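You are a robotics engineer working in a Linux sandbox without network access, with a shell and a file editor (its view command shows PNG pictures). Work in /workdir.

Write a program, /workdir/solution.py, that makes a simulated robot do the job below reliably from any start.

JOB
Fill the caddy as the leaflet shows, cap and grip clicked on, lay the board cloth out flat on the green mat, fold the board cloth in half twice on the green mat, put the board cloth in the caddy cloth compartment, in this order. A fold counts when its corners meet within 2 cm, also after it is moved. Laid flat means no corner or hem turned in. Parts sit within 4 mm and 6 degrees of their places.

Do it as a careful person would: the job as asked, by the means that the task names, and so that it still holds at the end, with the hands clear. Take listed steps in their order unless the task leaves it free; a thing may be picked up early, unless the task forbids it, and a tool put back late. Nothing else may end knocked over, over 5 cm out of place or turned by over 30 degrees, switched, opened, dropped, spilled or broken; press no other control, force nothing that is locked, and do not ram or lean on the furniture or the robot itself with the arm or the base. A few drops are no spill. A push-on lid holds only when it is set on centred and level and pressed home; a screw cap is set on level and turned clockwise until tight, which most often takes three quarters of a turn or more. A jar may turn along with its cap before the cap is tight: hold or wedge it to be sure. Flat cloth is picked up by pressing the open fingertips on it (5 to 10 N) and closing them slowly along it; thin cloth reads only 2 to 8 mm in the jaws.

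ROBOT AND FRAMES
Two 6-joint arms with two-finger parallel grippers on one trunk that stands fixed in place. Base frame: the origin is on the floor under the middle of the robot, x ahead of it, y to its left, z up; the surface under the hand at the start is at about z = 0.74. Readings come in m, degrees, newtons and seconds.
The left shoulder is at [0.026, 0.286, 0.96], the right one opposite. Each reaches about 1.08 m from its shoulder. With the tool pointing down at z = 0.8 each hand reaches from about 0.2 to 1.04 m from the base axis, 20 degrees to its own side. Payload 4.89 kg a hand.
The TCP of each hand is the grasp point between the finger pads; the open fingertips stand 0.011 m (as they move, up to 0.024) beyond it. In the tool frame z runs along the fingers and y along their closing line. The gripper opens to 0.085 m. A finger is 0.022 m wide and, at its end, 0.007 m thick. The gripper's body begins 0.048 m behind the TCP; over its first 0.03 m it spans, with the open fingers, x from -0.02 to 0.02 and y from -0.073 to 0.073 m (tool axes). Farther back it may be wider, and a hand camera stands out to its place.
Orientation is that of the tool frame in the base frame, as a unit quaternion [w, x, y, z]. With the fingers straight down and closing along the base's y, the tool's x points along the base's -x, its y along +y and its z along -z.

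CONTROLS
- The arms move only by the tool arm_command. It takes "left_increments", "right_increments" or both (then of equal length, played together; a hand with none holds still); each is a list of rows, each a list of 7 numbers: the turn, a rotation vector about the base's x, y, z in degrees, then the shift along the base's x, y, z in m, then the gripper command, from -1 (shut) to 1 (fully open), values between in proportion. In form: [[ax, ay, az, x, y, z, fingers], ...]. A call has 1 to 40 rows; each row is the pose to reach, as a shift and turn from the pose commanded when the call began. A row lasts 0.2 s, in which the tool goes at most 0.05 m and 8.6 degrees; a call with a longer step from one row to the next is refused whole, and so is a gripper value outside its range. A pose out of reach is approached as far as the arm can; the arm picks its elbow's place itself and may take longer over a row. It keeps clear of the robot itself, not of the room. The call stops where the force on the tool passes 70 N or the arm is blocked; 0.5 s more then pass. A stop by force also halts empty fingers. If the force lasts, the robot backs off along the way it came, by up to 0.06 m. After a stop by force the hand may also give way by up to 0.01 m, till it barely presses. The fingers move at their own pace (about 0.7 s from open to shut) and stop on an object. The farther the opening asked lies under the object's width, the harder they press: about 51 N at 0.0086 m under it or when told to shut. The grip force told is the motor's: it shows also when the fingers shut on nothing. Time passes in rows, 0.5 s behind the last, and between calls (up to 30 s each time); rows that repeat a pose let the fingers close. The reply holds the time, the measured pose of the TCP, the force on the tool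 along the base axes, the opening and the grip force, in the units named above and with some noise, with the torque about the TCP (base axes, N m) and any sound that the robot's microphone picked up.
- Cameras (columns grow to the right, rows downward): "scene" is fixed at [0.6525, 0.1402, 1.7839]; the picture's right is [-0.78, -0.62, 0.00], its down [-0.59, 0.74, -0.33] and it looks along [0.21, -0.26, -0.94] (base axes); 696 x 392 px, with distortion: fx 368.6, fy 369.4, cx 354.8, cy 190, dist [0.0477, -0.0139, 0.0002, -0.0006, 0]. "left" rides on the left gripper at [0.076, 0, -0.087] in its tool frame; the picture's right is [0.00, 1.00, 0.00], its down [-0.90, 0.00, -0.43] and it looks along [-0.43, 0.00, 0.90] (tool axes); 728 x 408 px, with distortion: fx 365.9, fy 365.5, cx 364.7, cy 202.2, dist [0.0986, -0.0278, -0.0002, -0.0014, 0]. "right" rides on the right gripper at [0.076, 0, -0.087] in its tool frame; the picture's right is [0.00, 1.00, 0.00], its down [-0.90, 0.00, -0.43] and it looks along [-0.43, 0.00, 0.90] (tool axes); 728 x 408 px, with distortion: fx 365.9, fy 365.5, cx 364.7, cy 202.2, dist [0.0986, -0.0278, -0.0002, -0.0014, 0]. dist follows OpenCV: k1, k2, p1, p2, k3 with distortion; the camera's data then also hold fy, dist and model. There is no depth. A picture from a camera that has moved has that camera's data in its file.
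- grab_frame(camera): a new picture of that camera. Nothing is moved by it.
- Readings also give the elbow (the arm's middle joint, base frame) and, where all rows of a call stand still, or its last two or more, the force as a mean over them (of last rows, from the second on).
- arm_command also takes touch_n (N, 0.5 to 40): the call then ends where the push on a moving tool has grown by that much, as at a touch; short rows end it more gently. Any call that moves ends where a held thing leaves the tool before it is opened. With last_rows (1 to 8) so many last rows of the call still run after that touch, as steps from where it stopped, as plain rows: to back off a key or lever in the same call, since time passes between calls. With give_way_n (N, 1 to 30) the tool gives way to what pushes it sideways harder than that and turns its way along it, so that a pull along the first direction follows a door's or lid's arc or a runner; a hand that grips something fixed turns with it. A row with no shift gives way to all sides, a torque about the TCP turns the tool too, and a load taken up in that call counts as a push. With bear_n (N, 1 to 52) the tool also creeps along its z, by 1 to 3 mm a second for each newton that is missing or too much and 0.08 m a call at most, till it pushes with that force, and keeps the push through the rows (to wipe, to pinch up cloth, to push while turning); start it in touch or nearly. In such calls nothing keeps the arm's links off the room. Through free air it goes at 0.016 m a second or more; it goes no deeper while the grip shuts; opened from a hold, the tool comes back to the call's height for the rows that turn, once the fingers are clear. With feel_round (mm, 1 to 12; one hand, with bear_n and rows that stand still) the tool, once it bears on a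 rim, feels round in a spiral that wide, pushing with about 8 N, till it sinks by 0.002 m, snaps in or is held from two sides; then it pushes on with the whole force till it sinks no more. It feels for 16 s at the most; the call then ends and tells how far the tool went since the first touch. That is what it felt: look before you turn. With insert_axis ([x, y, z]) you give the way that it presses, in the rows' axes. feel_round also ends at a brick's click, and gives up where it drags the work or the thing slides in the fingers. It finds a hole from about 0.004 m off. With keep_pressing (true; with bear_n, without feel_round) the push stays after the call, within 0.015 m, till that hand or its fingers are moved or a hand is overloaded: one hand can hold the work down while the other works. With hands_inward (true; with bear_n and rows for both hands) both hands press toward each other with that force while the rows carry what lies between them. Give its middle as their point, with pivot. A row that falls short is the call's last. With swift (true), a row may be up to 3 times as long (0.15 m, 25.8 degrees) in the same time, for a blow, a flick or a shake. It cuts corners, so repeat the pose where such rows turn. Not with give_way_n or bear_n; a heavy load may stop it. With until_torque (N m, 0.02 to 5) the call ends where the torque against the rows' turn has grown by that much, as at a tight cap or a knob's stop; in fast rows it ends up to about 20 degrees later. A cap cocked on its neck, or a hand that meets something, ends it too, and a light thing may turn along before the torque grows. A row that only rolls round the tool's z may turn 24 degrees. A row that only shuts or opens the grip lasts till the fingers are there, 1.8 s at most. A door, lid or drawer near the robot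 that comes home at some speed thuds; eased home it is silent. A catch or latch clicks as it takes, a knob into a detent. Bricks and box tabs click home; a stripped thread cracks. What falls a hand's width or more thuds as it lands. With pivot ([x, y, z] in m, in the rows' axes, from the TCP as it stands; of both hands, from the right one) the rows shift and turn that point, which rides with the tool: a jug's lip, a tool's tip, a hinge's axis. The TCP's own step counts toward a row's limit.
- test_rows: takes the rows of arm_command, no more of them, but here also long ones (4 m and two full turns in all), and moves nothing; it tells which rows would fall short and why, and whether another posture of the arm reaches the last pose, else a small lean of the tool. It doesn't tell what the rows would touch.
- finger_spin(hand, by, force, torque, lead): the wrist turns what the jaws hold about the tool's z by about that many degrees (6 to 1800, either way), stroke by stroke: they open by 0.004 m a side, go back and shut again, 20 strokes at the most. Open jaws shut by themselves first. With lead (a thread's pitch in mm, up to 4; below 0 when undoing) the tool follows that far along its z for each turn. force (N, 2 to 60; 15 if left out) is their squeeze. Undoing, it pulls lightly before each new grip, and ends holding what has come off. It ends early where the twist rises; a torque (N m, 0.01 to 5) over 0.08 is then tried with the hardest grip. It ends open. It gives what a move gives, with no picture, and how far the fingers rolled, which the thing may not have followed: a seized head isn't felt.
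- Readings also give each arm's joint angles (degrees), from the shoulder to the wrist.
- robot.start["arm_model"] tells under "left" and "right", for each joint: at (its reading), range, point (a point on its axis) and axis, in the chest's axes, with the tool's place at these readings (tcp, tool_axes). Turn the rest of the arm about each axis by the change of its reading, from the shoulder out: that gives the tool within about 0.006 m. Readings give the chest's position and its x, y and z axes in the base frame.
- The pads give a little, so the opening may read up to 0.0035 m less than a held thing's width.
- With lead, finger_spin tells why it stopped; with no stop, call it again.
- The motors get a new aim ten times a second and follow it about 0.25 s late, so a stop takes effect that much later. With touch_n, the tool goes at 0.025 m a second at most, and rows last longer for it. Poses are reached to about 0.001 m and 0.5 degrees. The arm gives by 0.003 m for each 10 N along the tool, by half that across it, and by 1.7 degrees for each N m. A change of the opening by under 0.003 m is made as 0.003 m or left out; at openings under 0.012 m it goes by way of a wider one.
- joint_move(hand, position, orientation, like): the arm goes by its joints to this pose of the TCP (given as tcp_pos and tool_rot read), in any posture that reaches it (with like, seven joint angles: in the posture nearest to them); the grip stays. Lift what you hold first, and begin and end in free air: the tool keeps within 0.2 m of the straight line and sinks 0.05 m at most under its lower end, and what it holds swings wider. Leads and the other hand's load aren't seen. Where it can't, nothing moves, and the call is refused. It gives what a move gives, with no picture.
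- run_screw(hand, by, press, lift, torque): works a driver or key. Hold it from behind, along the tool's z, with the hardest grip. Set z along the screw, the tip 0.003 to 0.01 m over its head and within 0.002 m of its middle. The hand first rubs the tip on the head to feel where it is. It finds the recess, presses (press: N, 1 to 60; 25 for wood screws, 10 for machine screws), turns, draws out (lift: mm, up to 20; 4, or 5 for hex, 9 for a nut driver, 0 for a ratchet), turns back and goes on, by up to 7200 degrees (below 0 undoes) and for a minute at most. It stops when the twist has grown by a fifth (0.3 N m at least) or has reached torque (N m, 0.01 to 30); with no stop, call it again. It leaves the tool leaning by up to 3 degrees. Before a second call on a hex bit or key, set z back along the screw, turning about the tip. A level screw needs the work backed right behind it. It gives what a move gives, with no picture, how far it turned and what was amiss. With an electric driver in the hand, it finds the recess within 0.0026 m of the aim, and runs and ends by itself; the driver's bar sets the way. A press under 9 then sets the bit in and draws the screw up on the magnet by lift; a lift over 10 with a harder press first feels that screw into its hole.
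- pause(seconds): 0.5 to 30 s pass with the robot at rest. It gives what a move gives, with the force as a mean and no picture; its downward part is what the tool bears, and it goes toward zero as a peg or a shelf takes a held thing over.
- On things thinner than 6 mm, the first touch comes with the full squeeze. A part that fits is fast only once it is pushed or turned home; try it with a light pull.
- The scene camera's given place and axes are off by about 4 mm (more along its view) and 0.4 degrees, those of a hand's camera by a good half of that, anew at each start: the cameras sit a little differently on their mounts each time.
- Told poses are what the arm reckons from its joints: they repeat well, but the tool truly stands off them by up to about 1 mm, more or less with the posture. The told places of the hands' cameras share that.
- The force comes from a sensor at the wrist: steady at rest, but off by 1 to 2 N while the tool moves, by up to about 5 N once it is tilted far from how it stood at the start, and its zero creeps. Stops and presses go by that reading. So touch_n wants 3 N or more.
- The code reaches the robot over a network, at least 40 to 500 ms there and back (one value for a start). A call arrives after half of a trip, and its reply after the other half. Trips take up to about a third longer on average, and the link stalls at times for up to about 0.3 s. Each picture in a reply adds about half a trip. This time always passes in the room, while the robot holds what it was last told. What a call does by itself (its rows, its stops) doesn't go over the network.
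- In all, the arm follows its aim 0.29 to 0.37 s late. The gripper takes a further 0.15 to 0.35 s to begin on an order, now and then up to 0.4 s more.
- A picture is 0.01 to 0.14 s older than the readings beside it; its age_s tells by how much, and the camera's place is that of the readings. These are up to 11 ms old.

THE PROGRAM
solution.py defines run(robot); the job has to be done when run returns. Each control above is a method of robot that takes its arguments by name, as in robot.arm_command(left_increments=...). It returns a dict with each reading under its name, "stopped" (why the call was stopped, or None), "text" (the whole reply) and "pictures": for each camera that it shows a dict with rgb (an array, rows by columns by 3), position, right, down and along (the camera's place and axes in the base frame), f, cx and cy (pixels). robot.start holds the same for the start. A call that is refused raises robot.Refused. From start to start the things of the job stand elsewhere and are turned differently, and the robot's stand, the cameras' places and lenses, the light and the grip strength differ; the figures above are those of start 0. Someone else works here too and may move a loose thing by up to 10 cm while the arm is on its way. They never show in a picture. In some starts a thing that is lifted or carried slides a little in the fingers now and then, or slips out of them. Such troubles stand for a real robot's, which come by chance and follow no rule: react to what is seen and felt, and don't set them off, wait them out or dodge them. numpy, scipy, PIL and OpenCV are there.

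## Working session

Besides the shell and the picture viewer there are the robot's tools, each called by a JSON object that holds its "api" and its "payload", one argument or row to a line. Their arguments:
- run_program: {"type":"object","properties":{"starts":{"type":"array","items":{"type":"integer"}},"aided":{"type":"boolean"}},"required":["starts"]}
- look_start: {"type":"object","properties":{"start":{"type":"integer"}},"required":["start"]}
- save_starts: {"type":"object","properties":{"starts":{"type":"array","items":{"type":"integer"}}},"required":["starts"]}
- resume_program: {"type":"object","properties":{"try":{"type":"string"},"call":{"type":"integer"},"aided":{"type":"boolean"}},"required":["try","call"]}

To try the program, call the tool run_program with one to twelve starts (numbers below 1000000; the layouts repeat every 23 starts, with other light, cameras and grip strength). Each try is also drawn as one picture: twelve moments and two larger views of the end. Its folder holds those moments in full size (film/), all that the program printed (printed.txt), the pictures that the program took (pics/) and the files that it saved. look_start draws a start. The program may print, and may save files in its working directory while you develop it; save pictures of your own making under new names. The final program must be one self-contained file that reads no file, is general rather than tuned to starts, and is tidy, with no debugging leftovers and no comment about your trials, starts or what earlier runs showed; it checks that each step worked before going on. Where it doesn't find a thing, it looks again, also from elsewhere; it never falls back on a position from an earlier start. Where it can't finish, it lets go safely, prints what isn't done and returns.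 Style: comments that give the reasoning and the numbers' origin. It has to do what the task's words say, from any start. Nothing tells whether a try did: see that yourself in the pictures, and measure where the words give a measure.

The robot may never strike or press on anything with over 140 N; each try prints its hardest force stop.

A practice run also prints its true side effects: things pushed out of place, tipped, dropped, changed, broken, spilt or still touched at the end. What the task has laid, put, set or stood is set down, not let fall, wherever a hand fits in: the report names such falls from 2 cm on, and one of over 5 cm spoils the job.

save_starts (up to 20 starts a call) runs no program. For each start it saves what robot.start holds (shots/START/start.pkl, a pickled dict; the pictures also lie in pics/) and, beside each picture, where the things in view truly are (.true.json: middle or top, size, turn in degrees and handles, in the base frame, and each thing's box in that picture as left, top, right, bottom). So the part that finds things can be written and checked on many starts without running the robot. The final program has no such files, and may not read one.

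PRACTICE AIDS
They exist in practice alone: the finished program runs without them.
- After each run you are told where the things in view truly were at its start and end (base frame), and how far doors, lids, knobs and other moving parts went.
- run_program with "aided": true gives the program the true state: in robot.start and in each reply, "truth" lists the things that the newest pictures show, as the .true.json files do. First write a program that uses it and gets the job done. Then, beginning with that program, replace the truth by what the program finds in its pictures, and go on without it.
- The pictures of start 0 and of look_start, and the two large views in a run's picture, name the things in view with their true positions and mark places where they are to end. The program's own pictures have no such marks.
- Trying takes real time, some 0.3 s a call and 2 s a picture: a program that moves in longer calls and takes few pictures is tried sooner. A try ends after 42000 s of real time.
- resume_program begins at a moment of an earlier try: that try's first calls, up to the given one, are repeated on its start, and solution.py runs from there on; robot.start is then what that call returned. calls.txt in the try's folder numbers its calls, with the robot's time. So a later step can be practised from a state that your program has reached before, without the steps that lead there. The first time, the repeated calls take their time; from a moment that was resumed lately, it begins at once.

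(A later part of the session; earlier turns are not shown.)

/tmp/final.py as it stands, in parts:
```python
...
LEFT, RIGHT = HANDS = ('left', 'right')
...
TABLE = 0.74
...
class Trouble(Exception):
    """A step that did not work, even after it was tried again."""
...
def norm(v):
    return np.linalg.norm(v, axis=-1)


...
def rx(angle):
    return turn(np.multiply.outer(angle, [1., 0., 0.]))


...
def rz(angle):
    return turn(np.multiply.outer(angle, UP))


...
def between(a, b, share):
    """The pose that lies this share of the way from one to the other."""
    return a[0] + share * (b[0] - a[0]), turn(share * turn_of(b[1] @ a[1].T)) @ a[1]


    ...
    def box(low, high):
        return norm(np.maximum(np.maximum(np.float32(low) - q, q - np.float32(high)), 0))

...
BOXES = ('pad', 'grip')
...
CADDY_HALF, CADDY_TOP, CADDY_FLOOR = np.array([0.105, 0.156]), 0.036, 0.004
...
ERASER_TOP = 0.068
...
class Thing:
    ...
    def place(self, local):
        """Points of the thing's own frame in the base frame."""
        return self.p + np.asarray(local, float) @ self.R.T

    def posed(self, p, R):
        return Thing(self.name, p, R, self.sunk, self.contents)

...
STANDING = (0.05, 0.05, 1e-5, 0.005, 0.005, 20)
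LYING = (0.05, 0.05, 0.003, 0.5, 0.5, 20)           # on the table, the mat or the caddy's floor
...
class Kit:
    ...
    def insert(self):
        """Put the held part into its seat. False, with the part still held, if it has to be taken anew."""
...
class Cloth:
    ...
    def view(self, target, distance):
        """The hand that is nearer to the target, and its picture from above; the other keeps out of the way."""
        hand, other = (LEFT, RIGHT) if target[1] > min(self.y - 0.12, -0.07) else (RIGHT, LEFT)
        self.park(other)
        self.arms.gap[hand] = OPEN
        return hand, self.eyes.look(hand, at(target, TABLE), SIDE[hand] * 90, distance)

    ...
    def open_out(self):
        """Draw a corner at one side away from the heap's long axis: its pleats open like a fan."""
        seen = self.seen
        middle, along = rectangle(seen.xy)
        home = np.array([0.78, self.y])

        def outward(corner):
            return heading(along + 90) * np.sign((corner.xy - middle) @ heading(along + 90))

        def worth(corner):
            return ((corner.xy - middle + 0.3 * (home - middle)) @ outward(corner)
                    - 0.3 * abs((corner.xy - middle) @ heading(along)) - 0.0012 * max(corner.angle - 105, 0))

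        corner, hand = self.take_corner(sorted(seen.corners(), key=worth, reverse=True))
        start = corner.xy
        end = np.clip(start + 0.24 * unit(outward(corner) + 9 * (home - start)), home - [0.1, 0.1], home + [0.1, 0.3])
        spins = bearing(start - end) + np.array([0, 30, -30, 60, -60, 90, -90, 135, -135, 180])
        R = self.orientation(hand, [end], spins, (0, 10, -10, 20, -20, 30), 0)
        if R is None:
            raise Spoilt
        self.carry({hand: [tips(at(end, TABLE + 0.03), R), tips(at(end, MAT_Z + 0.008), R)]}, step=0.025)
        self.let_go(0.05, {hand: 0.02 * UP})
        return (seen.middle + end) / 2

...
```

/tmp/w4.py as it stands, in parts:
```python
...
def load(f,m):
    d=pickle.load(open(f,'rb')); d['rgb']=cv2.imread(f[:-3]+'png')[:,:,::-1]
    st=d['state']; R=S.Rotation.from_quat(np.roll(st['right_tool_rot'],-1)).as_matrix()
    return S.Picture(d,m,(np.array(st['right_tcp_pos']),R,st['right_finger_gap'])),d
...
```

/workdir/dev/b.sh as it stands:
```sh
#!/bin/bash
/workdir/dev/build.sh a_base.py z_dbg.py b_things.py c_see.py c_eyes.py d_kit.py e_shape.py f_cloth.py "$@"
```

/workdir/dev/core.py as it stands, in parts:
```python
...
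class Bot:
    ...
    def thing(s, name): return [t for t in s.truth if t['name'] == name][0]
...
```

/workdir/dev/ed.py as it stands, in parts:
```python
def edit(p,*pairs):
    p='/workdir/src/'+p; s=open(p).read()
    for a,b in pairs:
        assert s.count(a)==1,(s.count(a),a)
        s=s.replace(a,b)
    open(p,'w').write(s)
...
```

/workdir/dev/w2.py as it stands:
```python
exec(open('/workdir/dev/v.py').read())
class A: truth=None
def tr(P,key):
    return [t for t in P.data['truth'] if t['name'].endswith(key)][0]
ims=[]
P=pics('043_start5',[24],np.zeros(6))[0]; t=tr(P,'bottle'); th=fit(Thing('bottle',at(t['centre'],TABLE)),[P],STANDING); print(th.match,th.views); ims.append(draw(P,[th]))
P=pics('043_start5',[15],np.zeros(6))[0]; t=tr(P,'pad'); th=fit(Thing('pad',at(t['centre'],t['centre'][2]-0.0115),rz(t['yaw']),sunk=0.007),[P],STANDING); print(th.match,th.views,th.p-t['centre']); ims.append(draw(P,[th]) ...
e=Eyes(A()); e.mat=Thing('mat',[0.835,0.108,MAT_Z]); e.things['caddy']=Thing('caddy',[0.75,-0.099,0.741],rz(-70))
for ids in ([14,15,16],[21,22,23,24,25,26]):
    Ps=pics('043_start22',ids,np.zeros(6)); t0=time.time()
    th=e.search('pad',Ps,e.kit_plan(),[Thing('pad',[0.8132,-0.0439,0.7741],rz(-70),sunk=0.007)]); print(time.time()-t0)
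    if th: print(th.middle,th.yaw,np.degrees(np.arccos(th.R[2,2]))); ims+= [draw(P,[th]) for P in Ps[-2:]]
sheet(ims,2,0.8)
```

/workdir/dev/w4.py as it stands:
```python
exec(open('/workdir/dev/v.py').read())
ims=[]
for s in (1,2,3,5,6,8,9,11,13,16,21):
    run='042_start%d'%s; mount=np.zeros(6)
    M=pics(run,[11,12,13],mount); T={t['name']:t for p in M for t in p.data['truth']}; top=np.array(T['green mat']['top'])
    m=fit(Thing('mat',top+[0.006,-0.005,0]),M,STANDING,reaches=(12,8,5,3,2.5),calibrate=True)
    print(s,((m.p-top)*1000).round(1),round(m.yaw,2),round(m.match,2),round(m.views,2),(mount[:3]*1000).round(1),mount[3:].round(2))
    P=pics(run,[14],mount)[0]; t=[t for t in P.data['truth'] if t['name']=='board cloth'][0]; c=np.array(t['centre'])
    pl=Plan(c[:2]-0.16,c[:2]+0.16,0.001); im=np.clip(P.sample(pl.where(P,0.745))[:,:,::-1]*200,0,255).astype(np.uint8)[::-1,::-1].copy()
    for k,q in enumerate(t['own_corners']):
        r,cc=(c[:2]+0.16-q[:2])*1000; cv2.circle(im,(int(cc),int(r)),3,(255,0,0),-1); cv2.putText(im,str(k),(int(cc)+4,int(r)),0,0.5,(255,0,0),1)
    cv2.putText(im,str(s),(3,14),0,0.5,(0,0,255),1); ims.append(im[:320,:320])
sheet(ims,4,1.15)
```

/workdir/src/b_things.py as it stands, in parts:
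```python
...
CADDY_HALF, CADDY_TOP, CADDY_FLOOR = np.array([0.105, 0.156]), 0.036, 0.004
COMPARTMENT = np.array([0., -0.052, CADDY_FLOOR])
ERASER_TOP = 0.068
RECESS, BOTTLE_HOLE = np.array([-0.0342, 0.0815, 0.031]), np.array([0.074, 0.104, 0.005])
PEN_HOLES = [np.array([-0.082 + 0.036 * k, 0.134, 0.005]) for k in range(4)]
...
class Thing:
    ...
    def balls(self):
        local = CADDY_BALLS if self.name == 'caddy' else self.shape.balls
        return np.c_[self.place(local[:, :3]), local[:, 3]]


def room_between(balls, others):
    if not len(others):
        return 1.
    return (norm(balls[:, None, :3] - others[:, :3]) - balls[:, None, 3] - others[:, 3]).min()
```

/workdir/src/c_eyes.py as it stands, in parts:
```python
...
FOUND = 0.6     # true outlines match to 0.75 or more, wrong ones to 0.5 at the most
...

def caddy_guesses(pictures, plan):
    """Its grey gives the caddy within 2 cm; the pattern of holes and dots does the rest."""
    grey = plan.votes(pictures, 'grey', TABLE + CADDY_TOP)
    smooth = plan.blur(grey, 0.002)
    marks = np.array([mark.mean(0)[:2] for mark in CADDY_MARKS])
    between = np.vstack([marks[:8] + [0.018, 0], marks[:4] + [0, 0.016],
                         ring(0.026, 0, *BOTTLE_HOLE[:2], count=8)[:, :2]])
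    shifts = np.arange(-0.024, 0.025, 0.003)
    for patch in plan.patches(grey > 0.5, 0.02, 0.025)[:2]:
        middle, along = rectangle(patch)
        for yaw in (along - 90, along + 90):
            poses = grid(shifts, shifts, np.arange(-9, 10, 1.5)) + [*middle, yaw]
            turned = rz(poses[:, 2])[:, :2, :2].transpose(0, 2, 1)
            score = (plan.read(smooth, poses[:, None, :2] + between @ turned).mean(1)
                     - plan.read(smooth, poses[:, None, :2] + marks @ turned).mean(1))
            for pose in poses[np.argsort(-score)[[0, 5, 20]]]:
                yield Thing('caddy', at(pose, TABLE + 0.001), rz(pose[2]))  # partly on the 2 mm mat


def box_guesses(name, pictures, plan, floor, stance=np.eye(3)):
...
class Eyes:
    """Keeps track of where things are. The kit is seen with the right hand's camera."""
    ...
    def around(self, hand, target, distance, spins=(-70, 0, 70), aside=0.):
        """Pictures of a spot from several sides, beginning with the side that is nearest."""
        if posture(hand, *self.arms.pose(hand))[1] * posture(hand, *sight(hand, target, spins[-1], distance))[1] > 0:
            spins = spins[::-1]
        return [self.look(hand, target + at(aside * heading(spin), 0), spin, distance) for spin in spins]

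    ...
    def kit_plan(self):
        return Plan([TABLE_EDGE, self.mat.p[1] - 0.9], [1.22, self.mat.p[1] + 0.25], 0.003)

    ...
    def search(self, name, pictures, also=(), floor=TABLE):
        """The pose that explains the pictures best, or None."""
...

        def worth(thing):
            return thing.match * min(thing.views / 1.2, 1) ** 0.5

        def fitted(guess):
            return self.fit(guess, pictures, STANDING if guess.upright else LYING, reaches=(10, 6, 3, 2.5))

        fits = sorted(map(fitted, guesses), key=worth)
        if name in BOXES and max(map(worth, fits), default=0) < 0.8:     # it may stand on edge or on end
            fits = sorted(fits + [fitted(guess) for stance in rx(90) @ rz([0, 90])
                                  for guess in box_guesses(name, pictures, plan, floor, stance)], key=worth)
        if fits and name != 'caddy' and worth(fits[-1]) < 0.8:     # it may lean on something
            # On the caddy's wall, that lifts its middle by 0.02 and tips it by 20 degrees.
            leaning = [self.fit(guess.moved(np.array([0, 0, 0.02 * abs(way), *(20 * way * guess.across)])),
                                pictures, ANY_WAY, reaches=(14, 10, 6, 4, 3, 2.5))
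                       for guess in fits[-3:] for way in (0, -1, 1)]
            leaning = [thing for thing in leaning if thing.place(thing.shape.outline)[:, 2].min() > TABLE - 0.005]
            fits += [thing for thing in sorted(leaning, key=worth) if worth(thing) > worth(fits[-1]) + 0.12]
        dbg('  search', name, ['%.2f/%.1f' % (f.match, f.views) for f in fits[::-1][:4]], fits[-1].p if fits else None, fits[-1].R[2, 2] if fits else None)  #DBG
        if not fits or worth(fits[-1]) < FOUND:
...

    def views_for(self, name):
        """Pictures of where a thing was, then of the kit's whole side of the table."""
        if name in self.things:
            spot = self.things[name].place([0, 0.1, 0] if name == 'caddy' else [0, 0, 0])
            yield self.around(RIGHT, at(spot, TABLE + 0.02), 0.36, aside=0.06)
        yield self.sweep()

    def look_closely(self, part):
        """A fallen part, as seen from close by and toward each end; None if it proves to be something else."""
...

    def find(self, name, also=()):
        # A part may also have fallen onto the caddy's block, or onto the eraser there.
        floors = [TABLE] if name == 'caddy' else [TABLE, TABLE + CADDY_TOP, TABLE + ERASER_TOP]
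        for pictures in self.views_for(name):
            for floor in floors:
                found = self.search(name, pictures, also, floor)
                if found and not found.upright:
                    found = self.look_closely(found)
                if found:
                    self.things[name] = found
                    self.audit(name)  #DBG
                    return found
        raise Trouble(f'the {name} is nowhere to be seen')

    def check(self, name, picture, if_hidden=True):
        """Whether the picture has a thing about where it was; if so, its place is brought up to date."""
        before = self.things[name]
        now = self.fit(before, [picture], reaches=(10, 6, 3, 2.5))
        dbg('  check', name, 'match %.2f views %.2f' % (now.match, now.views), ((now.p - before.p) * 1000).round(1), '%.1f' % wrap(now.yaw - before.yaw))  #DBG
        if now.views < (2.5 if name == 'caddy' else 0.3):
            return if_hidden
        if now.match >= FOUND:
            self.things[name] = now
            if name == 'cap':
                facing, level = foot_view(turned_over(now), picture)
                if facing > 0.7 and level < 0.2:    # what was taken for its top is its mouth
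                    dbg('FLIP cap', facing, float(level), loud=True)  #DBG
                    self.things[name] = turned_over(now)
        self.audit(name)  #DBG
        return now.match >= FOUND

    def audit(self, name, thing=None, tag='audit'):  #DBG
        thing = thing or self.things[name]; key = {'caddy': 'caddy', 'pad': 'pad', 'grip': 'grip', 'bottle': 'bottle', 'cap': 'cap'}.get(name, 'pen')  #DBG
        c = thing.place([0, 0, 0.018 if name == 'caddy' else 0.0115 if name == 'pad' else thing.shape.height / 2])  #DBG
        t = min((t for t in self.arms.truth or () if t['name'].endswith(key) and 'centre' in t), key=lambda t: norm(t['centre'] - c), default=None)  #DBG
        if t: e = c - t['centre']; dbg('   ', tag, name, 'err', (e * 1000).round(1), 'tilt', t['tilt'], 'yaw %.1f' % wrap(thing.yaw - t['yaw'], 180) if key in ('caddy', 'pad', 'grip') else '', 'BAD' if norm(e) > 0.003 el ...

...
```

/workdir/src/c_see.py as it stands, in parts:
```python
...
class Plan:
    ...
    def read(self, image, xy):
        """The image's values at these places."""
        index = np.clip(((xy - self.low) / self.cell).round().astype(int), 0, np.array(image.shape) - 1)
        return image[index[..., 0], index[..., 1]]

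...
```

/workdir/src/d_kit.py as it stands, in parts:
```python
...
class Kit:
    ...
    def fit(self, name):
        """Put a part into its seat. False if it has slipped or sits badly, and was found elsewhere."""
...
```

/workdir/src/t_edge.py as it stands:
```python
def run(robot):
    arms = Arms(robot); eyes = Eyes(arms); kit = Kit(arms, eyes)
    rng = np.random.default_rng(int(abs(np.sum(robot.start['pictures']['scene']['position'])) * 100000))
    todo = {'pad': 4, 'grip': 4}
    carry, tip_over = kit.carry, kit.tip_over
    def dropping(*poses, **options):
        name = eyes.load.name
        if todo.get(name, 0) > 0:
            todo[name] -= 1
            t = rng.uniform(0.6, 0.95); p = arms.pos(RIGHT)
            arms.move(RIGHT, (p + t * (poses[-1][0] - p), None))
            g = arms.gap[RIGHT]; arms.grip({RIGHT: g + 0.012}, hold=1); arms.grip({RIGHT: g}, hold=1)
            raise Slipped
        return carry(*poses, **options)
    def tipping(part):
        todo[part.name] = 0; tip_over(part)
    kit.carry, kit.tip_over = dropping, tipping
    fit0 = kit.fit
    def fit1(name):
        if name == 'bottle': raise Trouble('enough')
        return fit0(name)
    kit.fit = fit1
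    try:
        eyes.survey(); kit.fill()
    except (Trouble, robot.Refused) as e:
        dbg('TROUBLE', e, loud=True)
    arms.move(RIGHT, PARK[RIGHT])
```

```bash
cd /workdir; cat > /tmp/e.py <<'E'
import sys; sys.path.insert(0,'/workdir/dev')
from ed import *
edit('c_eyes.py',('''            fits = sorted(fits + [fitted(guess) for stance in rx(90) @ rz([0, 90])
                                  for guess in box_guesses(name, pictures, plan, floor, stance)], key=worth)
''','''            fits += [fitted(guess.posed(guess.place([0, 0, aside]), guess.R))
                     for stance in rx(90) @ rz([0, 90]) for guess in box_guesses(name, pictures, plan, floor, stance)
                     for aside in (0, -0.008, 0.008)]   # its shadow draws the guess to one side
            fits.sort(key=worth)
'''))
E
python3 /tmp/e.py; python3 dev/final.py /tmp/final.py; time python3 /tmp/w2.py | sed -n 11,19p; dev/b.sh t_edge.py
```

```text
unused globals ['run']
unused methods []
unused attrs set()
2491 lines; long: []
134_start340 [([0.738, -0.287, 0.763], 93.0, 90)]
   pad None
   pad (array([ 0.67 , -0.025,  0.767]), np.float64(0.75), np.float64(2.0), array([ 0.92, -0.38, -0.  ]))
      [-0.925  0.38   0.   ] [-0.925  0.381  0.   ]
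134_start341 [([0.906, -0.541, 0.794], -170.0, 90)]
   pad None
   pad (array([ 0.905, -0.542,  0.794]), np.float64(0.84), np.float64(1.4), array([0.99, 0.16, 0.  ]))
      [-0.987 -0.158 -0.003] [-0.987 -0.159 -0.001]
134_start331 [([1.006, -0.31, 0.763], 92.0, 90)]
2625 ../solution.py
real	0m7.617s
user	0m7.256s
sys	0m0.153s
```

```bash
cd /workdir; cat > /tmp/w6.py <<'E'
exec(open('/tmp/w4.py').read().split('tiles=[]')[0])
import os
cases=[('134_start340',[(22,24),(34,39)]),('134_start341',[(15,17),(18,23)])]+[(os.path.basename(r),[(2,7),(8,10)]) for r in sorted(glob.glob('runs/134_*'))]
for s,groups in cases:
    n='pad'
    mount=np.array(re.search(r'calibrated.*\[(.*)\]',open(f'runs/{s}/log.txt').read())[1].split(),float)
    fs=sorted(glob.glob(f'runs/{s}/v*.pkl'))
    for a,b in groups:
        ps=[load(f,mount) for f in fs[a-1:b]]; pics=[p for p,_ in ps]
        e=S.Eyes(None); e.mat=S.Thing('mat',[0.835,0.108,0.74])
        c=[t for f in fs[:b] for t in pickle.load(open(f,'rb'))['truth'] if t['name'].endswith('caddy')][-1]
        cad=S.Thing('caddy',[*c['centre'][:2],0.741],S.rz(c['yaw']))
        print(s,a,b,[(t['centre'],t['yaw']) for _,d in ps for t in d['truth'] if t['name'].endswith(n)][:1])
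        for st in S.rx(90)@S.rz([0,90]):
            for g in S.box_guesses(n,pics,e.kit_plan(),0.74,st):
              for d in (0,-0.008,0.008):
                f=e.fit(g.posed(g.place([0,0,d]),g.R),pics,S.LYING,reaches=(10,6,3,2.5))
                if f.match*min(f.views/1.2,1)**.5>0.55: print('   ',f.middle,f.R[:,2],round(f.match,2),round(f.views,1),'room %.3f'%S.room_between(f.balls(),cad.balls()))
E
python3 /tmp/w6.py
```

```text
134_start340 22 24 [([0.738, -0.287, 0.763], 93.0)]
    [ 0.783 -0.026  0.753] [-0.39  -0.921  0.001] 0.66 2.0 room 0.005
    [ 0.783 -0.026  0.753] [-0.39  -0.921  0.001] 0.66 2.0 room 0.005
    [ 0.779 -0.024  0.752] [-0.39  -0.921  0.001] 0.66 2.0 room 0.005
134_start340 34 39 [([0.738, -0.287, 0.763], 93.0)]
    [ 0.741 -0.287  0.763] [0.999 0.05  0.001] 0.9 2.6 room 0.006
    [ 0.756 -0.284  0.764] [0.999 0.047 0.   ] 0.55 2.9 room -0.002
    [ 0.642 -0.069  0.75 ] [ 0.924 -0.382  0.001] 0.63 2.3 room 0.003
    [ 0.642 -0.069  0.75 ] [ 0.924 -0.381  0.001] 0.63 2.3 room 0.003
    [ 0.6   -0.191  0.758] [ 0.93  -0.367  0.   ] 0.63 2.3 room -0.004
134_start341 15 17 [([0.906, -0.541, 0.794], -170.0)]
    [ 0.908 -0.54   0.794] [-0.958 -0.288  0.   ] 0.63 1.0 room 0.269
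    [ 0.91  -0.54   0.795] [-0.991 -0.133  0.002] 0.63 1.0 room 0.268
134_start341 18 23 [([0.906, -0.541, 0.794], -170.0)]
    [ 0.796 -0.141  0.76 ] [ 0.181 -0.983 -0.   ] 0.57 3.0 room -0.009
    [ 0.796 -0.141  0.76 ] [ 0.181 -0.983 -0.   ] 0.57 3.0 room -0.009
    [ 0.796 -0.141  0.76 ] [ 0.181 -0.983 -0.   ] 0.57 3.0 room -0.009
    [ 0.905 -0.541  0.794] [ 0.986  0.169 -0.001] 0.77 1.4 room 0.268
134_start331 2 7 [([0.653, -0.49, 0.751], -156.0)]
    [ 0.745 -0.35   0.763] [-1.    -0.025  0.   ] 0.73 2.7 room -0.005
    [ 0.745 -0.345  0.763] [-1.    -0.025  0.   ] 0.7 2.8 room -0.004
    [ 0.745 -0.345  0.763] [-1.    -0.025  0.   ] 0.71 2.8 room -0.004
134_start331 8 10 [([0.653, -0.49, 0.751], -156.0)]
    [ 0.872 -0.219  0.759] [ 0.074 -0.997  0.   ] 0.57 1.1 room -0.002
134_start332 2 7 [([0.779, -0.343, 0.751], 131.0)]
134_start332 8 10 [([0.779, -0.343, 0.751], 131.0)]
    [ 0.771 -0.179  0.755] [-0.282 -0.96  -0.   ] 0.78 1.5 room -0.008
    [ 0.755 -0.174  0.756] [-0.294 -0.956 -0.   ] 0.71 1.4 room -0.008
    [ 0.768 -0.179  0.754] [-0.284 -0.959 -0.001] 0.79 1.5 room -0.010
    [ 0.897 -0.036  0.761] [-0.342 -0.94   0.   ] 0.56 1.8 room -0.017
134_start333 2 7 [([0.756, -0.466, 0.751], 89.0)]
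    [ 0.751 -0.464  0.763] [ 1.   -0.01 -0.  ] 0.61 2.4 room 0.121
134_start333 8 10 [([0.756, -0.466, 0.751], 89.0)]
    [ 0.699 -0.098  0.763] [ 0.976 -0.216  0.   ] 0.75 1.7 room -0.000
    [ 0.698 -0.103  0.763] [ 0.976 -0.216 -0.   ] 0.73 1.8 room -0.005
    [ 0.7   -0.093  0.763] [ 0.977 -0.215 -0.   ] 0.68 1.6 room 0.005
134_start334 2 7 [([0.718, -0.5, 0.751], -18.0)]
134_start334 8 10 [([0.718, -0.5, 0.751], -18.0)]
    [ 0.777 -0.111  0.762] [ 0.914 -0.405  0.   ] 0.76 1.6 room 0.002
    [ 0.777 -0.111  0.762] [ 0.914 -0.405  0.   ] 0.77 1.6 room 0.002
    [ 0.78  -0.104  0.763] [ 0.914 -0.406  0.   ] 0.68 1.5 room 0.007
134_start335 2 7 [([0.7, -0.323, 0.751], -18.0)]
    [ 0.697 -0.337  0.736] [-0.317 -0.948 -0.002] 0.62 3.2 room 0.083
    [0.721 0.055 0.763] [ 0.394 -0.919  0.   ] 0.63 1.7 room 0.007
    [0.703 0.047 0.763] [ 0.396 -0.918  0.   ] 0.61 1.7 room 0.007
    [0.707 0.049 0.763] [ 0.395 -0.919  0.   ] 0.62 1.7 room 0.007
134_start335 8 10 [([0.7, -0.323, 0.751], -18.0)]
    [ 0.68  -0.099  0.763] [-0.918 -0.397 -0.   ] 0.89 1.0 room -0.006
    [ 0.679 -0.099  0.763] [-0.918 -0.398  0.   ] 0.86 1.0 room -0.006
    [ 0.68  -0.099  0.763] [-0.917 -0.398  0.   ] 0.87 1.0 room -0.006
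    [ 0.848 -0.049  0.761] [-0.914 -0.405  0.   ] 0.56 1.8 room -0.012
    [ 0.842 -0.035  0.761] [-0.915 -0.404  0.   ] 0.74 1.5 room -0.001
    [ 0.72  -0.13   0.794] [-0.918 -0.396 -0.   ] 0.57 1.6 room -0.010
134_start336 2 7 [([0.641, -0.366, 0.751], 87.0)]
134_start336 8 10 [([0.641, -0.366, 0.751], 87.0)]
134_start337 2 7 [([0.724, -0.311, 0.751], 73.0)]
134_start337 8 10 [([0.724, -0.311, 0.751], 73.0)]
    [0.838 0.008 0.753] [-0.451 -0.893  0.001] 0.93 1.5 room -0.001
    [0.84  0.012 0.754] [-0.454 -0.891  0.001] 0.92 1.5 room -0.001
    [0.838 0.008 0.753] [-0.451 -0.893  0.   ] 0.92 1.5 room -0.001
    [ 0.745 -0.148  0.752] [-0.445 -0.895 -0.001] 0.58 2.0 room -0.012
    [ 0.738 -0.145  0.75 ] [-0.448 -0.894 -0.001] 0.72 1.9 room -0.011
    [ 0.744 -0.148  0.752] [-0.445 -0.895 -0.001] 0.62 2.0 room -0.012
134_start338 2 7 [([0.708, -0.369, 0.751], -89.0)]
    [ 0.708 -0.368  0.763] [-1.   -0.03  0.  ] 0.74 1.9 room 0.171
    [0.775 0.063 0.763] [ 0.56  -0.828  0.   ] 0.68 1.8 room 0.005
    [0.786 0.07  0.763] [ 0.559 -0.829  0.   ] 0.7 1.9 room 0.005
    [0.763 0.055 0.763] [ 0.561 -0.828  0.   ] 0.65 1.8 room 0.005
    [0.935 0.009 0.748] [-0.835 -0.55   0.001] 0.73 2.8 room -0.002
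    [0.935 0.009 0.748] [-0.835 -0.55   0.001] 0.74 2.8 room -0.002
134_start338 8 10 [([0.708, -0.369, 0.751], -89.0)]
134_start339 2 7 [([0.636, -0.46, 0.751], 87.0)]
    [ 0.676 -0.127  0.752] [ 0.921 -0.389  0.001] 0.67 2.4 room 0.004
    [ 0.675 -0.129  0.752] [ 0.921 -0.389  0.001] 0.68 2.4 room 0.004
    [ 0.653 -0.177  0.748] [ 0.922 -0.387  0.001] 0.89 2.2 room -0.004
134_start339 8 10 [([0.636, -0.46, 0.751], 87.0)]
    [ 0.754 -0.267  0.761] [-0.398 -0.917 -0.   ] 0.7 1.8 room -0.005
    [ 0.751 -0.266  0.76 ] [-0.397 -0.918 -0.   ] 0.7 1.9 room -0.005
    [ 0.846 -0.114  0.755] [-0.4   -0.917  0.   ] 0.71 1.5 room -0.011
    [ 0.849 -0.121  0.771] [-0.401 -0.916 -0.   ] 0.66 1.5 room -0.013
134_start340 2 7 [([0.74, -0.369, 0.751], 91.0)]
    [ 0.737 -0.369  0.763] [-1.    -0.015 -0.   ] 0.75 1.8 room 0.096
    [ 0.616 -0.196  0.757] [ 0.935 -0.355  0.   ] 0.64 2.2 room -0.006
    [ 0.66  -0.07   0.751] [ 0.932 -0.362  0.001] 0.58 2.3 room 0.003
134_start340 8 10 [([0.74, -0.369, 0.751], 91.0)]
    [ 0.755 -0.198  0.761] [-0.379 -0.926 -0.   ] 0.69 1.9 room -0.005
    [ 0.755 -0.198  0.76 ] [-0.378 -0.926 -0.   ] 0.7 1.9 room -0.005
    [ 0.755 -0.198  0.761] [-0.378 -0.926 -0.   ] 0.7 1.9 room -0.005
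    [ 0.838 -0.037  0.748] [-0.382 -0.924  0.001] 0.7 1.5 room -0.011
    [ 0.837 -0.043  0.763] [-0.38  -0.925  0.   ] 0.67 1.5 room -0.016
    [ 0.839 -0.04   0.754] [-0.374 -0.928  0.   ] 0.62 1.5 room -0.010
134_start341 2 7 [([1.04, -0.467, 0.751], -120.0)]
    [ 0.796 -0.141  0.76 ] [ 0.181 -0.983 -0.   ] 0.58 2.9 room -0.009
    [ 0.796 -0.141  0.76 ] [ 0.181 -0.983 -0.   ] 0.58 2.9 room -0.009
    [ 0.796 -0.141  0.76 ] [ 0.181 -0.983 -0.   ] 0.58 2.9 room -0.009
134_start341 8 10 [([1.04, -0.467, 0.751], -120.0)]
    [ 0.827 -0.08   0.764] [-0.985 -0.174 -0.   ] 0.67 1.5 room 0.006
    [ 0.83  -0.082  0.763] [-0.992 -0.127 -0.   ] 0.64 1.5 room 0.004
    [ 0.825 -0.07   0.764] [-0.985 -0.173 -0.   ] 0.68 1.4 room 0.008
134_start342 2 7 [([0.681, -0.345, 0.751], 91.0)]
    [0.775 0.07  0.764] [ 0.467 -0.884 -0.   ] 0.76 1.7 room -0.000
134_start342 8 10 [([0.681, -0.345, 0.751], 91.0)]
```

```bash
cd /workdir; cat > /tmp/e.py <<'E'
import sys; sys.path.insert(0,'/workdir/dev')
from ed import *
between('c_eyes.py','''
        def worth(thing):''','''        if fits and name != 'caddy' and worth''','''        fits = sorted((self.fit(guess, pictures, STANDING if guess.upright else LYING, reaches=(10, 6, 3, 2.5))
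                       for guess in guesses), key=worth)
''')
edit('c_eyes.py',('''def caddy_guesses(''','''def worth(thing):
    """How well a fit matches, counting for less where little of it is in view."""
    return thing.match * min(thing.views / 1.2, 1) ** 0.5


def caddy_guesses('''),
('''    def views_for(self, name):''','''    def search_on_edge(self, name, pictures):
        """A box that stands on a long edge or on end, or None."""
        fits = [self.fit(guess.posed(guess.place([0, 0, aside]), guess.R), pictures, LYING, reaches=(10, 6, 3, 2.5))
                for stance in rx(90) @ rz([0, 90])
                for guess in box_guesses(name, pictures, self.kit_plan(), TABLE, stance)
                for aside in (0, -0.008, 0.008)]    # its shadow draws the guess to one side
        walls = self.things['caddy'].balls()[:, :3]     # in the shade, they look much like the pad
        return max((box for box in fits if worth(box) > FOUND + 0.1
                    and (name == 'grip' or norm(walls - box.middle).min() > 0.03)), key=worth, default=None)

    def views_for(self, name):'''))
between('c_eyes.py','''    def find(self, name, also=()):''','''    def check(self, name''','''    def sightings(self, name, also):
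        """What each search comes up with, from the likeliest place and pose to the least likely."""
        for pictures in self.views_for(name):
            yield self.search(name, pictures, also)
            for height in (CADDY_TOP, ERASER_TOP) if also else ():  # it was carried, and may have fallen onto these
                yield self.search(name, pictures, floor=TABLE + height)
        if name in BOXES:
            yield self.search_on_edge(name, pictures)

    def find(self, name, also=()):
        for found in filter(None, self.sightings(name, also)):
            found = found if found.upright else self.look_closely(found)
            if found:
                self.things[name] = found
                self.audit(name)  #DBG
                return found
        raise Trouble(f'the {name} is nowhere to be seen')

''')
E
python3 /tmp/e.py; python3 dev/final.py /tmp/final.py; grep -n "def worth" src/*.py; sed -n '/def search(self/,/def check/p' src/c_eyes.py
cat > /tmp/w7.py <<'E'
exec(open('/tmp/w4.py').read().split('tiles=[]')[0])
import os
for s in [os.path.basename(r) for r in sorted(glob.glob('runs/13[34]_*'))]:
    mount=np.array(re.search(r'calibrated.*\[(.*)\]',open(f'runs/{s}/log.txt').read())[1].split(),float)
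    fs=sorted(glob.glob(f'runs/{s}/v*.pkl'))
    for a,b in [(2,7),(8,10)]:
        ps=[load(f,mount) for f in fs[a-1:b]]; pics=[p for p,_ in ps]
        e=S.Eyes(None); e.mat=S.Thing('mat',[0.835,0.108,0.74])
        c=[t for f in fs[:b] for t in pickle.load(open(f,'rb'))['truth'] if t['name'].endswith('caddy')][-1]
        e.things['caddy']=S.Thing('caddy',[*c['centre'][:2],0.741],S.rz(c['yaw']))
        for n in ('pad','black pen','cap','green pen'):
            for fl in (0.776,0.808):
                f=e.search(n,pics,floor=fl)
                if f: print(s,a,n,fl,f.middle,f.R[2,2].round(2),round(f.match,2),round(f.views,1), [t['centre'] for _,d in ps for t in d['truth'] if t['name'].endswith(n)][:1])
E
time python3 /tmp/w7.py
```

```text
unused globals ['run']
unused methods []
unused attrs set()
2499 lines; long: []
src/c_eyes.py:20:def worth(thing):
src/f_cloth.py:245:        def worth(corner):
    def search(self, name, pictures, also=(), floor=TABLE):
        """The pose that explains the pictures best, or None."""
        plan = self.kit_plan()
        if floor > TABLE:
            block = self.things['caddy'].place([0, 0.1, 0])
            plan = Plan(block - 0.14, block + 0.14, plan.cell)
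        if name == 'caddy':
            contents = self.things[name].contents if name in self.things else ()
            guesses = [Thing(name, guess.p, guess.R, contents=contents) for guess in caddy_guesses(pictures, plan)]
        else:
            taken = [thing.balls() for thing in self.everything(name, 'caddy')]
            guesses = (box_guesses if SHAPES[name].length else round_guesses)(name, pictures, plan, floor)
            guesses = [guess for guess in guesses
                       if all(room_between(guess.balls(), balls) > -0.012 for balls in taken)] + [*also]
        fits = sorted((self.fit(guess, pictures, STANDING if guess.upright else LYING, reaches=(10, 6, 3, 2.5))
                       for guess in guesses), key=worth)
        if fits and name != 'caddy' and worth(fits[-1]) < 0.8:     # it may lean on something
            # On the caddy's wall, that lifts its middle by 0.02 and tips it by 20 degrees.
            leaning = [self.fit(guess.moved(np.array([0, 0, 0.02 * abs(way), *(20 * way * guess.across)])),
                                pictures, ANY_WAY, reaches=(14, 10, 6, 4, 3, 2.5))
                       for guess in fits[-3:] for way in (0, -1, 1)]
            leaning = [thing for thing in leaning if thing.place(thing.shape.outline)[:, 2].min() > TABLE - 0.005]
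            fits += [thing for thing in sorted(leaning, key=worth) if worth(thing) > worth(fits[-1]) + 0.12]
        dbg('  search', name, ['%.2f/%.1f' % (f.match, f.views) for f in fits[::-1][:4]], fits[-1].p if fits else None, fits[-1].R[2, 2] if fits else None)  #DBG
        if not fits or worth(fits[-1]) < FOUND:
            return None
        return fits[-1]

    def search_on_edge(self, name, pictures):
        """A box that stands on a long edge or on end, or None."""
        fits = [self.fit(guess.posed(guess.place([0, 0, aside]), guess.R), pictures, LYING, reaches=(10, 6, 3, 2.5))
                for stance in rx(90) @ rz([0, 90])
                for guess in box_guesses(name, pictures, self.kit_plan(), TABLE, stance)
                for aside in (0, -0.008, 0.008)]    # its shadow draws the guess to one side
        walls = self.things['caddy'].balls()[:, :3]     # in the shade, they look much like the pad
        return max((box for box in fits if worth(box) > FOUND + 0.1
                    and (name == 'grip' or norm(walls - box.middle).min() > 0.03)), key=worth, default=None)

    def views_for(self, name):
        """Pictures of where a thing was, then of the kit's whole side of the table."""
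        if name in self.things:
            spot = self.things[name].place([0, 0.1, 0] if name == 'caddy' else [0, 0, 0])
            yield self.around(RIGHT, at(spot, TABLE + 0.02), 0.36, aside=0.06)
        yield self.sweep()

    def look_closely(self, part):
        """A fallen part, as seen from close by and toward each end; None if it proves to be something else."""
        axis = unit(at(part.R[:, 2], 0))
        pictures = self.around(RIGHT, part.middle, 0.33, aside=0.06) + [
            self.look(RIGHT, spot, wrap(bearing(axis) + 90, 180), 0.33)
            for spot in (part.middle - 0.17 * axis, part.middle + 0.17 * axis)
            if spot[0] < 1.05]      # farther out stands the leaflet
        part = self.search(part.name, pictures, [part]) or (part if part.views > 1.8 else None)
        return right_way_round(part, pictures) if part and part.lying else part

    def sightings(self, name, also):
        """What each search comes up with, from the likeliest place and pose to the least likely."""
        for pictures in self.views_for(name):
            yield self.search(name, pictures, also)
            for height in (CADDY_TOP, ERASER_TOP) if also else ():  # it was carried, and may have fallen onto these
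                yield self.search(name, pictures, floor=TABLE + height)
        if name in BOXES:
            yield self.search_on_edge(name, pictures)

    def find(self, name, also=()):
        for found in filter(None, self.sightings(name, also)):
            found = found if found.upright else self.look_closely(found)
            if found:
                self.things[name] = found
                self.audit(name)  #DBG
                return found
        raise Trouble(f'the {name} is nowhere to be seen')

    def check(self, name, picture, if_hidden=True):
133_start319 8 black pen 0.808 [0.959 0.035 0.756] -0.21 0.8 1.8 []
133_start320 2 cap 0.808 [ 1.02  -0.169  0.771] 0.34 0.62 1.7 [[0.745, -0.338, 0.755]]
133_start323 2 black pen 0.808 [ 0.863 -0.191  0.928] 0.99 1.0 1.0 []
133_start323 8 black pen 0.776 [0.909 0.006 0.776] 0.0 0.61 2.6 []
133_start324 8 pad 0.808 [ 0.812 -0.341  0.815] 1.0 0.85 1.0 [[0.825, -0.399, 0.751]]
133_start324 8 black pen 0.776 [ 0.675 -0.179  0.783] 0.0 0.7 2.0 []
133_start324 8 black pen 0.808 [ 0.687 -0.177  0.815] 0.0 0.64 1.8 []
133_start324 8 cap 0.808 [ 0.903 -0.243  0.837] 0.84 0.74 2.3 [[1.024, -0.455, 0.755]]
133_start326 8 cap 0.776 [ 1.013 -0.329  0.755] 1.0 1.0 0.8 [[1.013, -0.329, 0.755]]
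133_start327 2 black pen 0.776 [ 0.778 -0.138  0.768] -0.3 0.69 2.5 []
133_start327 2 black pen 0.808 [ 0.726 -0.211  0.787] -0.52 0.6 1.7 []
133_start327 8 black pen 0.776 [ 0.776 -0.148  0.791] -0.41 0.81 2.1 []
133_start328 8 cap 0.776 [ 1.023 -0.282  0.757] 0.99 0.97 0.7 [[0.739, -0.352, 0.755]]
133_start329 2 black pen 0.776 [ 0.812 -0.19   0.779] -0.0 0.62 3.5 []
133_start329 2 black pen 0.808 [ 0.811 -0.2    0.774] 0.04 0.66 3.5 []
133_start330 2 black pen 0.808 [ 0.866 -0.011  0.766] -0.02 0.67 2.3 []
133_start330 8 black pen 0.776 [ 0.956 -0.041  0.763] -0.17 0.63 2.7 []
133_start330 8 black pen 0.808 [ 0.836 -0.022  0.788] -0.55 0.88 0.9 []
134_start331 8 cap 0.808 [ 1.026 -0.49   0.756] 0.99 1.0 1.4 [[1.027, -0.49, 0.755]]
134_start333 8 cap 0.808 [ 0.971 -0.161  0.751] -0.19 0.98 1.8 [[0.966, -0.162, 0.755]]
134_start334 2 black pen 0.776 [ 0.749 -0.169  0.769] -0.04 0.65 2.9 []
134_start334 2 black pen 0.808 [ 0.75  -0.172  0.772] -0.11 0.61 2.8 []
134_start334 8 black pen 0.776 [ 0.752 -0.174  0.782] -0.0 0.66 2.5 []
134_start334 8 black pen 0.808 [ 0.78  -0.108  0.794] 0.54 0.73 1.6 []
134_start336 2 black pen 0.808 [ 0.801 -0.2    0.931] 0.98 1.0 1.0 []
134_start336 2 cap 0.808 [ 1.024 -0.374  0.756] 0.28 0.62 2.8 [[1.026, -0.375, 0.755]]
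134_start336 8 black pen 0.808 [ 0.775 -0.122  0.767] 0.0 0.62 2.5 []
134_start337 2 cap 0.776 [ 0.892 -0.269  0.754] 1.0 1.0 3.7 [[0.892, -0.27, 0.755]]
134_start337 2 cap 0.808 [ 0.892 -0.269  0.754] 1.0 1.0 3.8 [[0.892, -0.27, 0.755]]
134_start337 8 cap 0.776 [ 0.892 -0.269  0.754] 1.0 1.0 2.0 [[0.892, -0.27, 0.755]]
134_start337 8 cap 0.808 [ 0.892 -0.269  0.754] 1.0 1.0 2.0 [[0.892, -0.27, 0.755]]
134_start338 8 cap 0.808 [ 1.027 -0.327  0.758] 0.99 1.0 0.8 [[1.03, -0.331, 0.755]]
134_start339 8 cap 0.808 [ 0.831 -0.431  0.754] 1.0 1.0 1.2 [[0.831, -0.431, 0.755]]
134_start341 8 black pen 0.776 [ 0.721 -0.231  0.869] 0.96 0.82 3.0 []
134_start341 8 cap 0.776 [ 0.832 -0.326  0.848] 0.97 0.98 0.7 [[0.687, -0.394, 0.755]]
134_start341 8 cap 0.808 [ 0.838 -0.337  0.823] 1.0 0.89 0.9 [[0.687, -0.394, 0.755]]
real	1m34.524s
user	1m31.372s
sys	0m0.380s
```

```bash
cd /workdir; cat > /tmp/e.py <<'E'
import sys; sys.path.insert(0,'/workdir/dev')
from ed import *
edit('c_eyes.py',('''            for height in (CADDY_TOP, ERASER_TOP) if also else ():  # it was carried, and may have fallen onto these
                yield self.search(name, pictures, floor=TABLE + height)
        if name in BOXES:
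            yield self.search_on_edge(name, pictures)
''','''        if name in BOXES:
            yield self.search_on_edge(name, pictures)
        if name != 'caddy':     # it may have fallen onto the block, or onto the eraser there
            pictures = self.around(RIGHT, self.things['caddy'].place(BLOCK), 0.33, aside=0.06)
            for height in (CADDY_TOP, ERASER_TOP):
                yield self.search(name, pictures, floor=TABLE + height)
'''),('''            block = self.things['caddy'].place([0, 0.1, 0])''','''            block = self.things['caddy'].place(BLOCK)'''),
('''place([0, 0.1, 0] if name == 'caddy' else [0, 0, 0])''','''place(BLOCK if name == 'caddy' else [0, 0, 0])'''))
edit('b_things.py',('''COMPARTMENT = np.array([0., -0.052, CADDY_FLOOR])
ERASER_TOP = 0.068
''','''COMPARTMENT, BLOCK = np.array([0., -0.052, CADDY_FLOOR]), np.array([0., 0.1, CADDY_TOP])
ERASER_TOP = 0.068      # pad and grip, in their recess
'''))
edit('f_cloth.py',('def worth(corner):','def promise(corner):'),('key=worth, reverse=True','key=promise, reverse=True'))
E
python3 /tmp/e.py; python3 dev/final.py /tmp/final.py; dev/b.sh t_edge.py
```

```text
unused globals ['run']
unused methods []
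unused attrs set()
2501 lines; long: []
2635 ../solution.py
```

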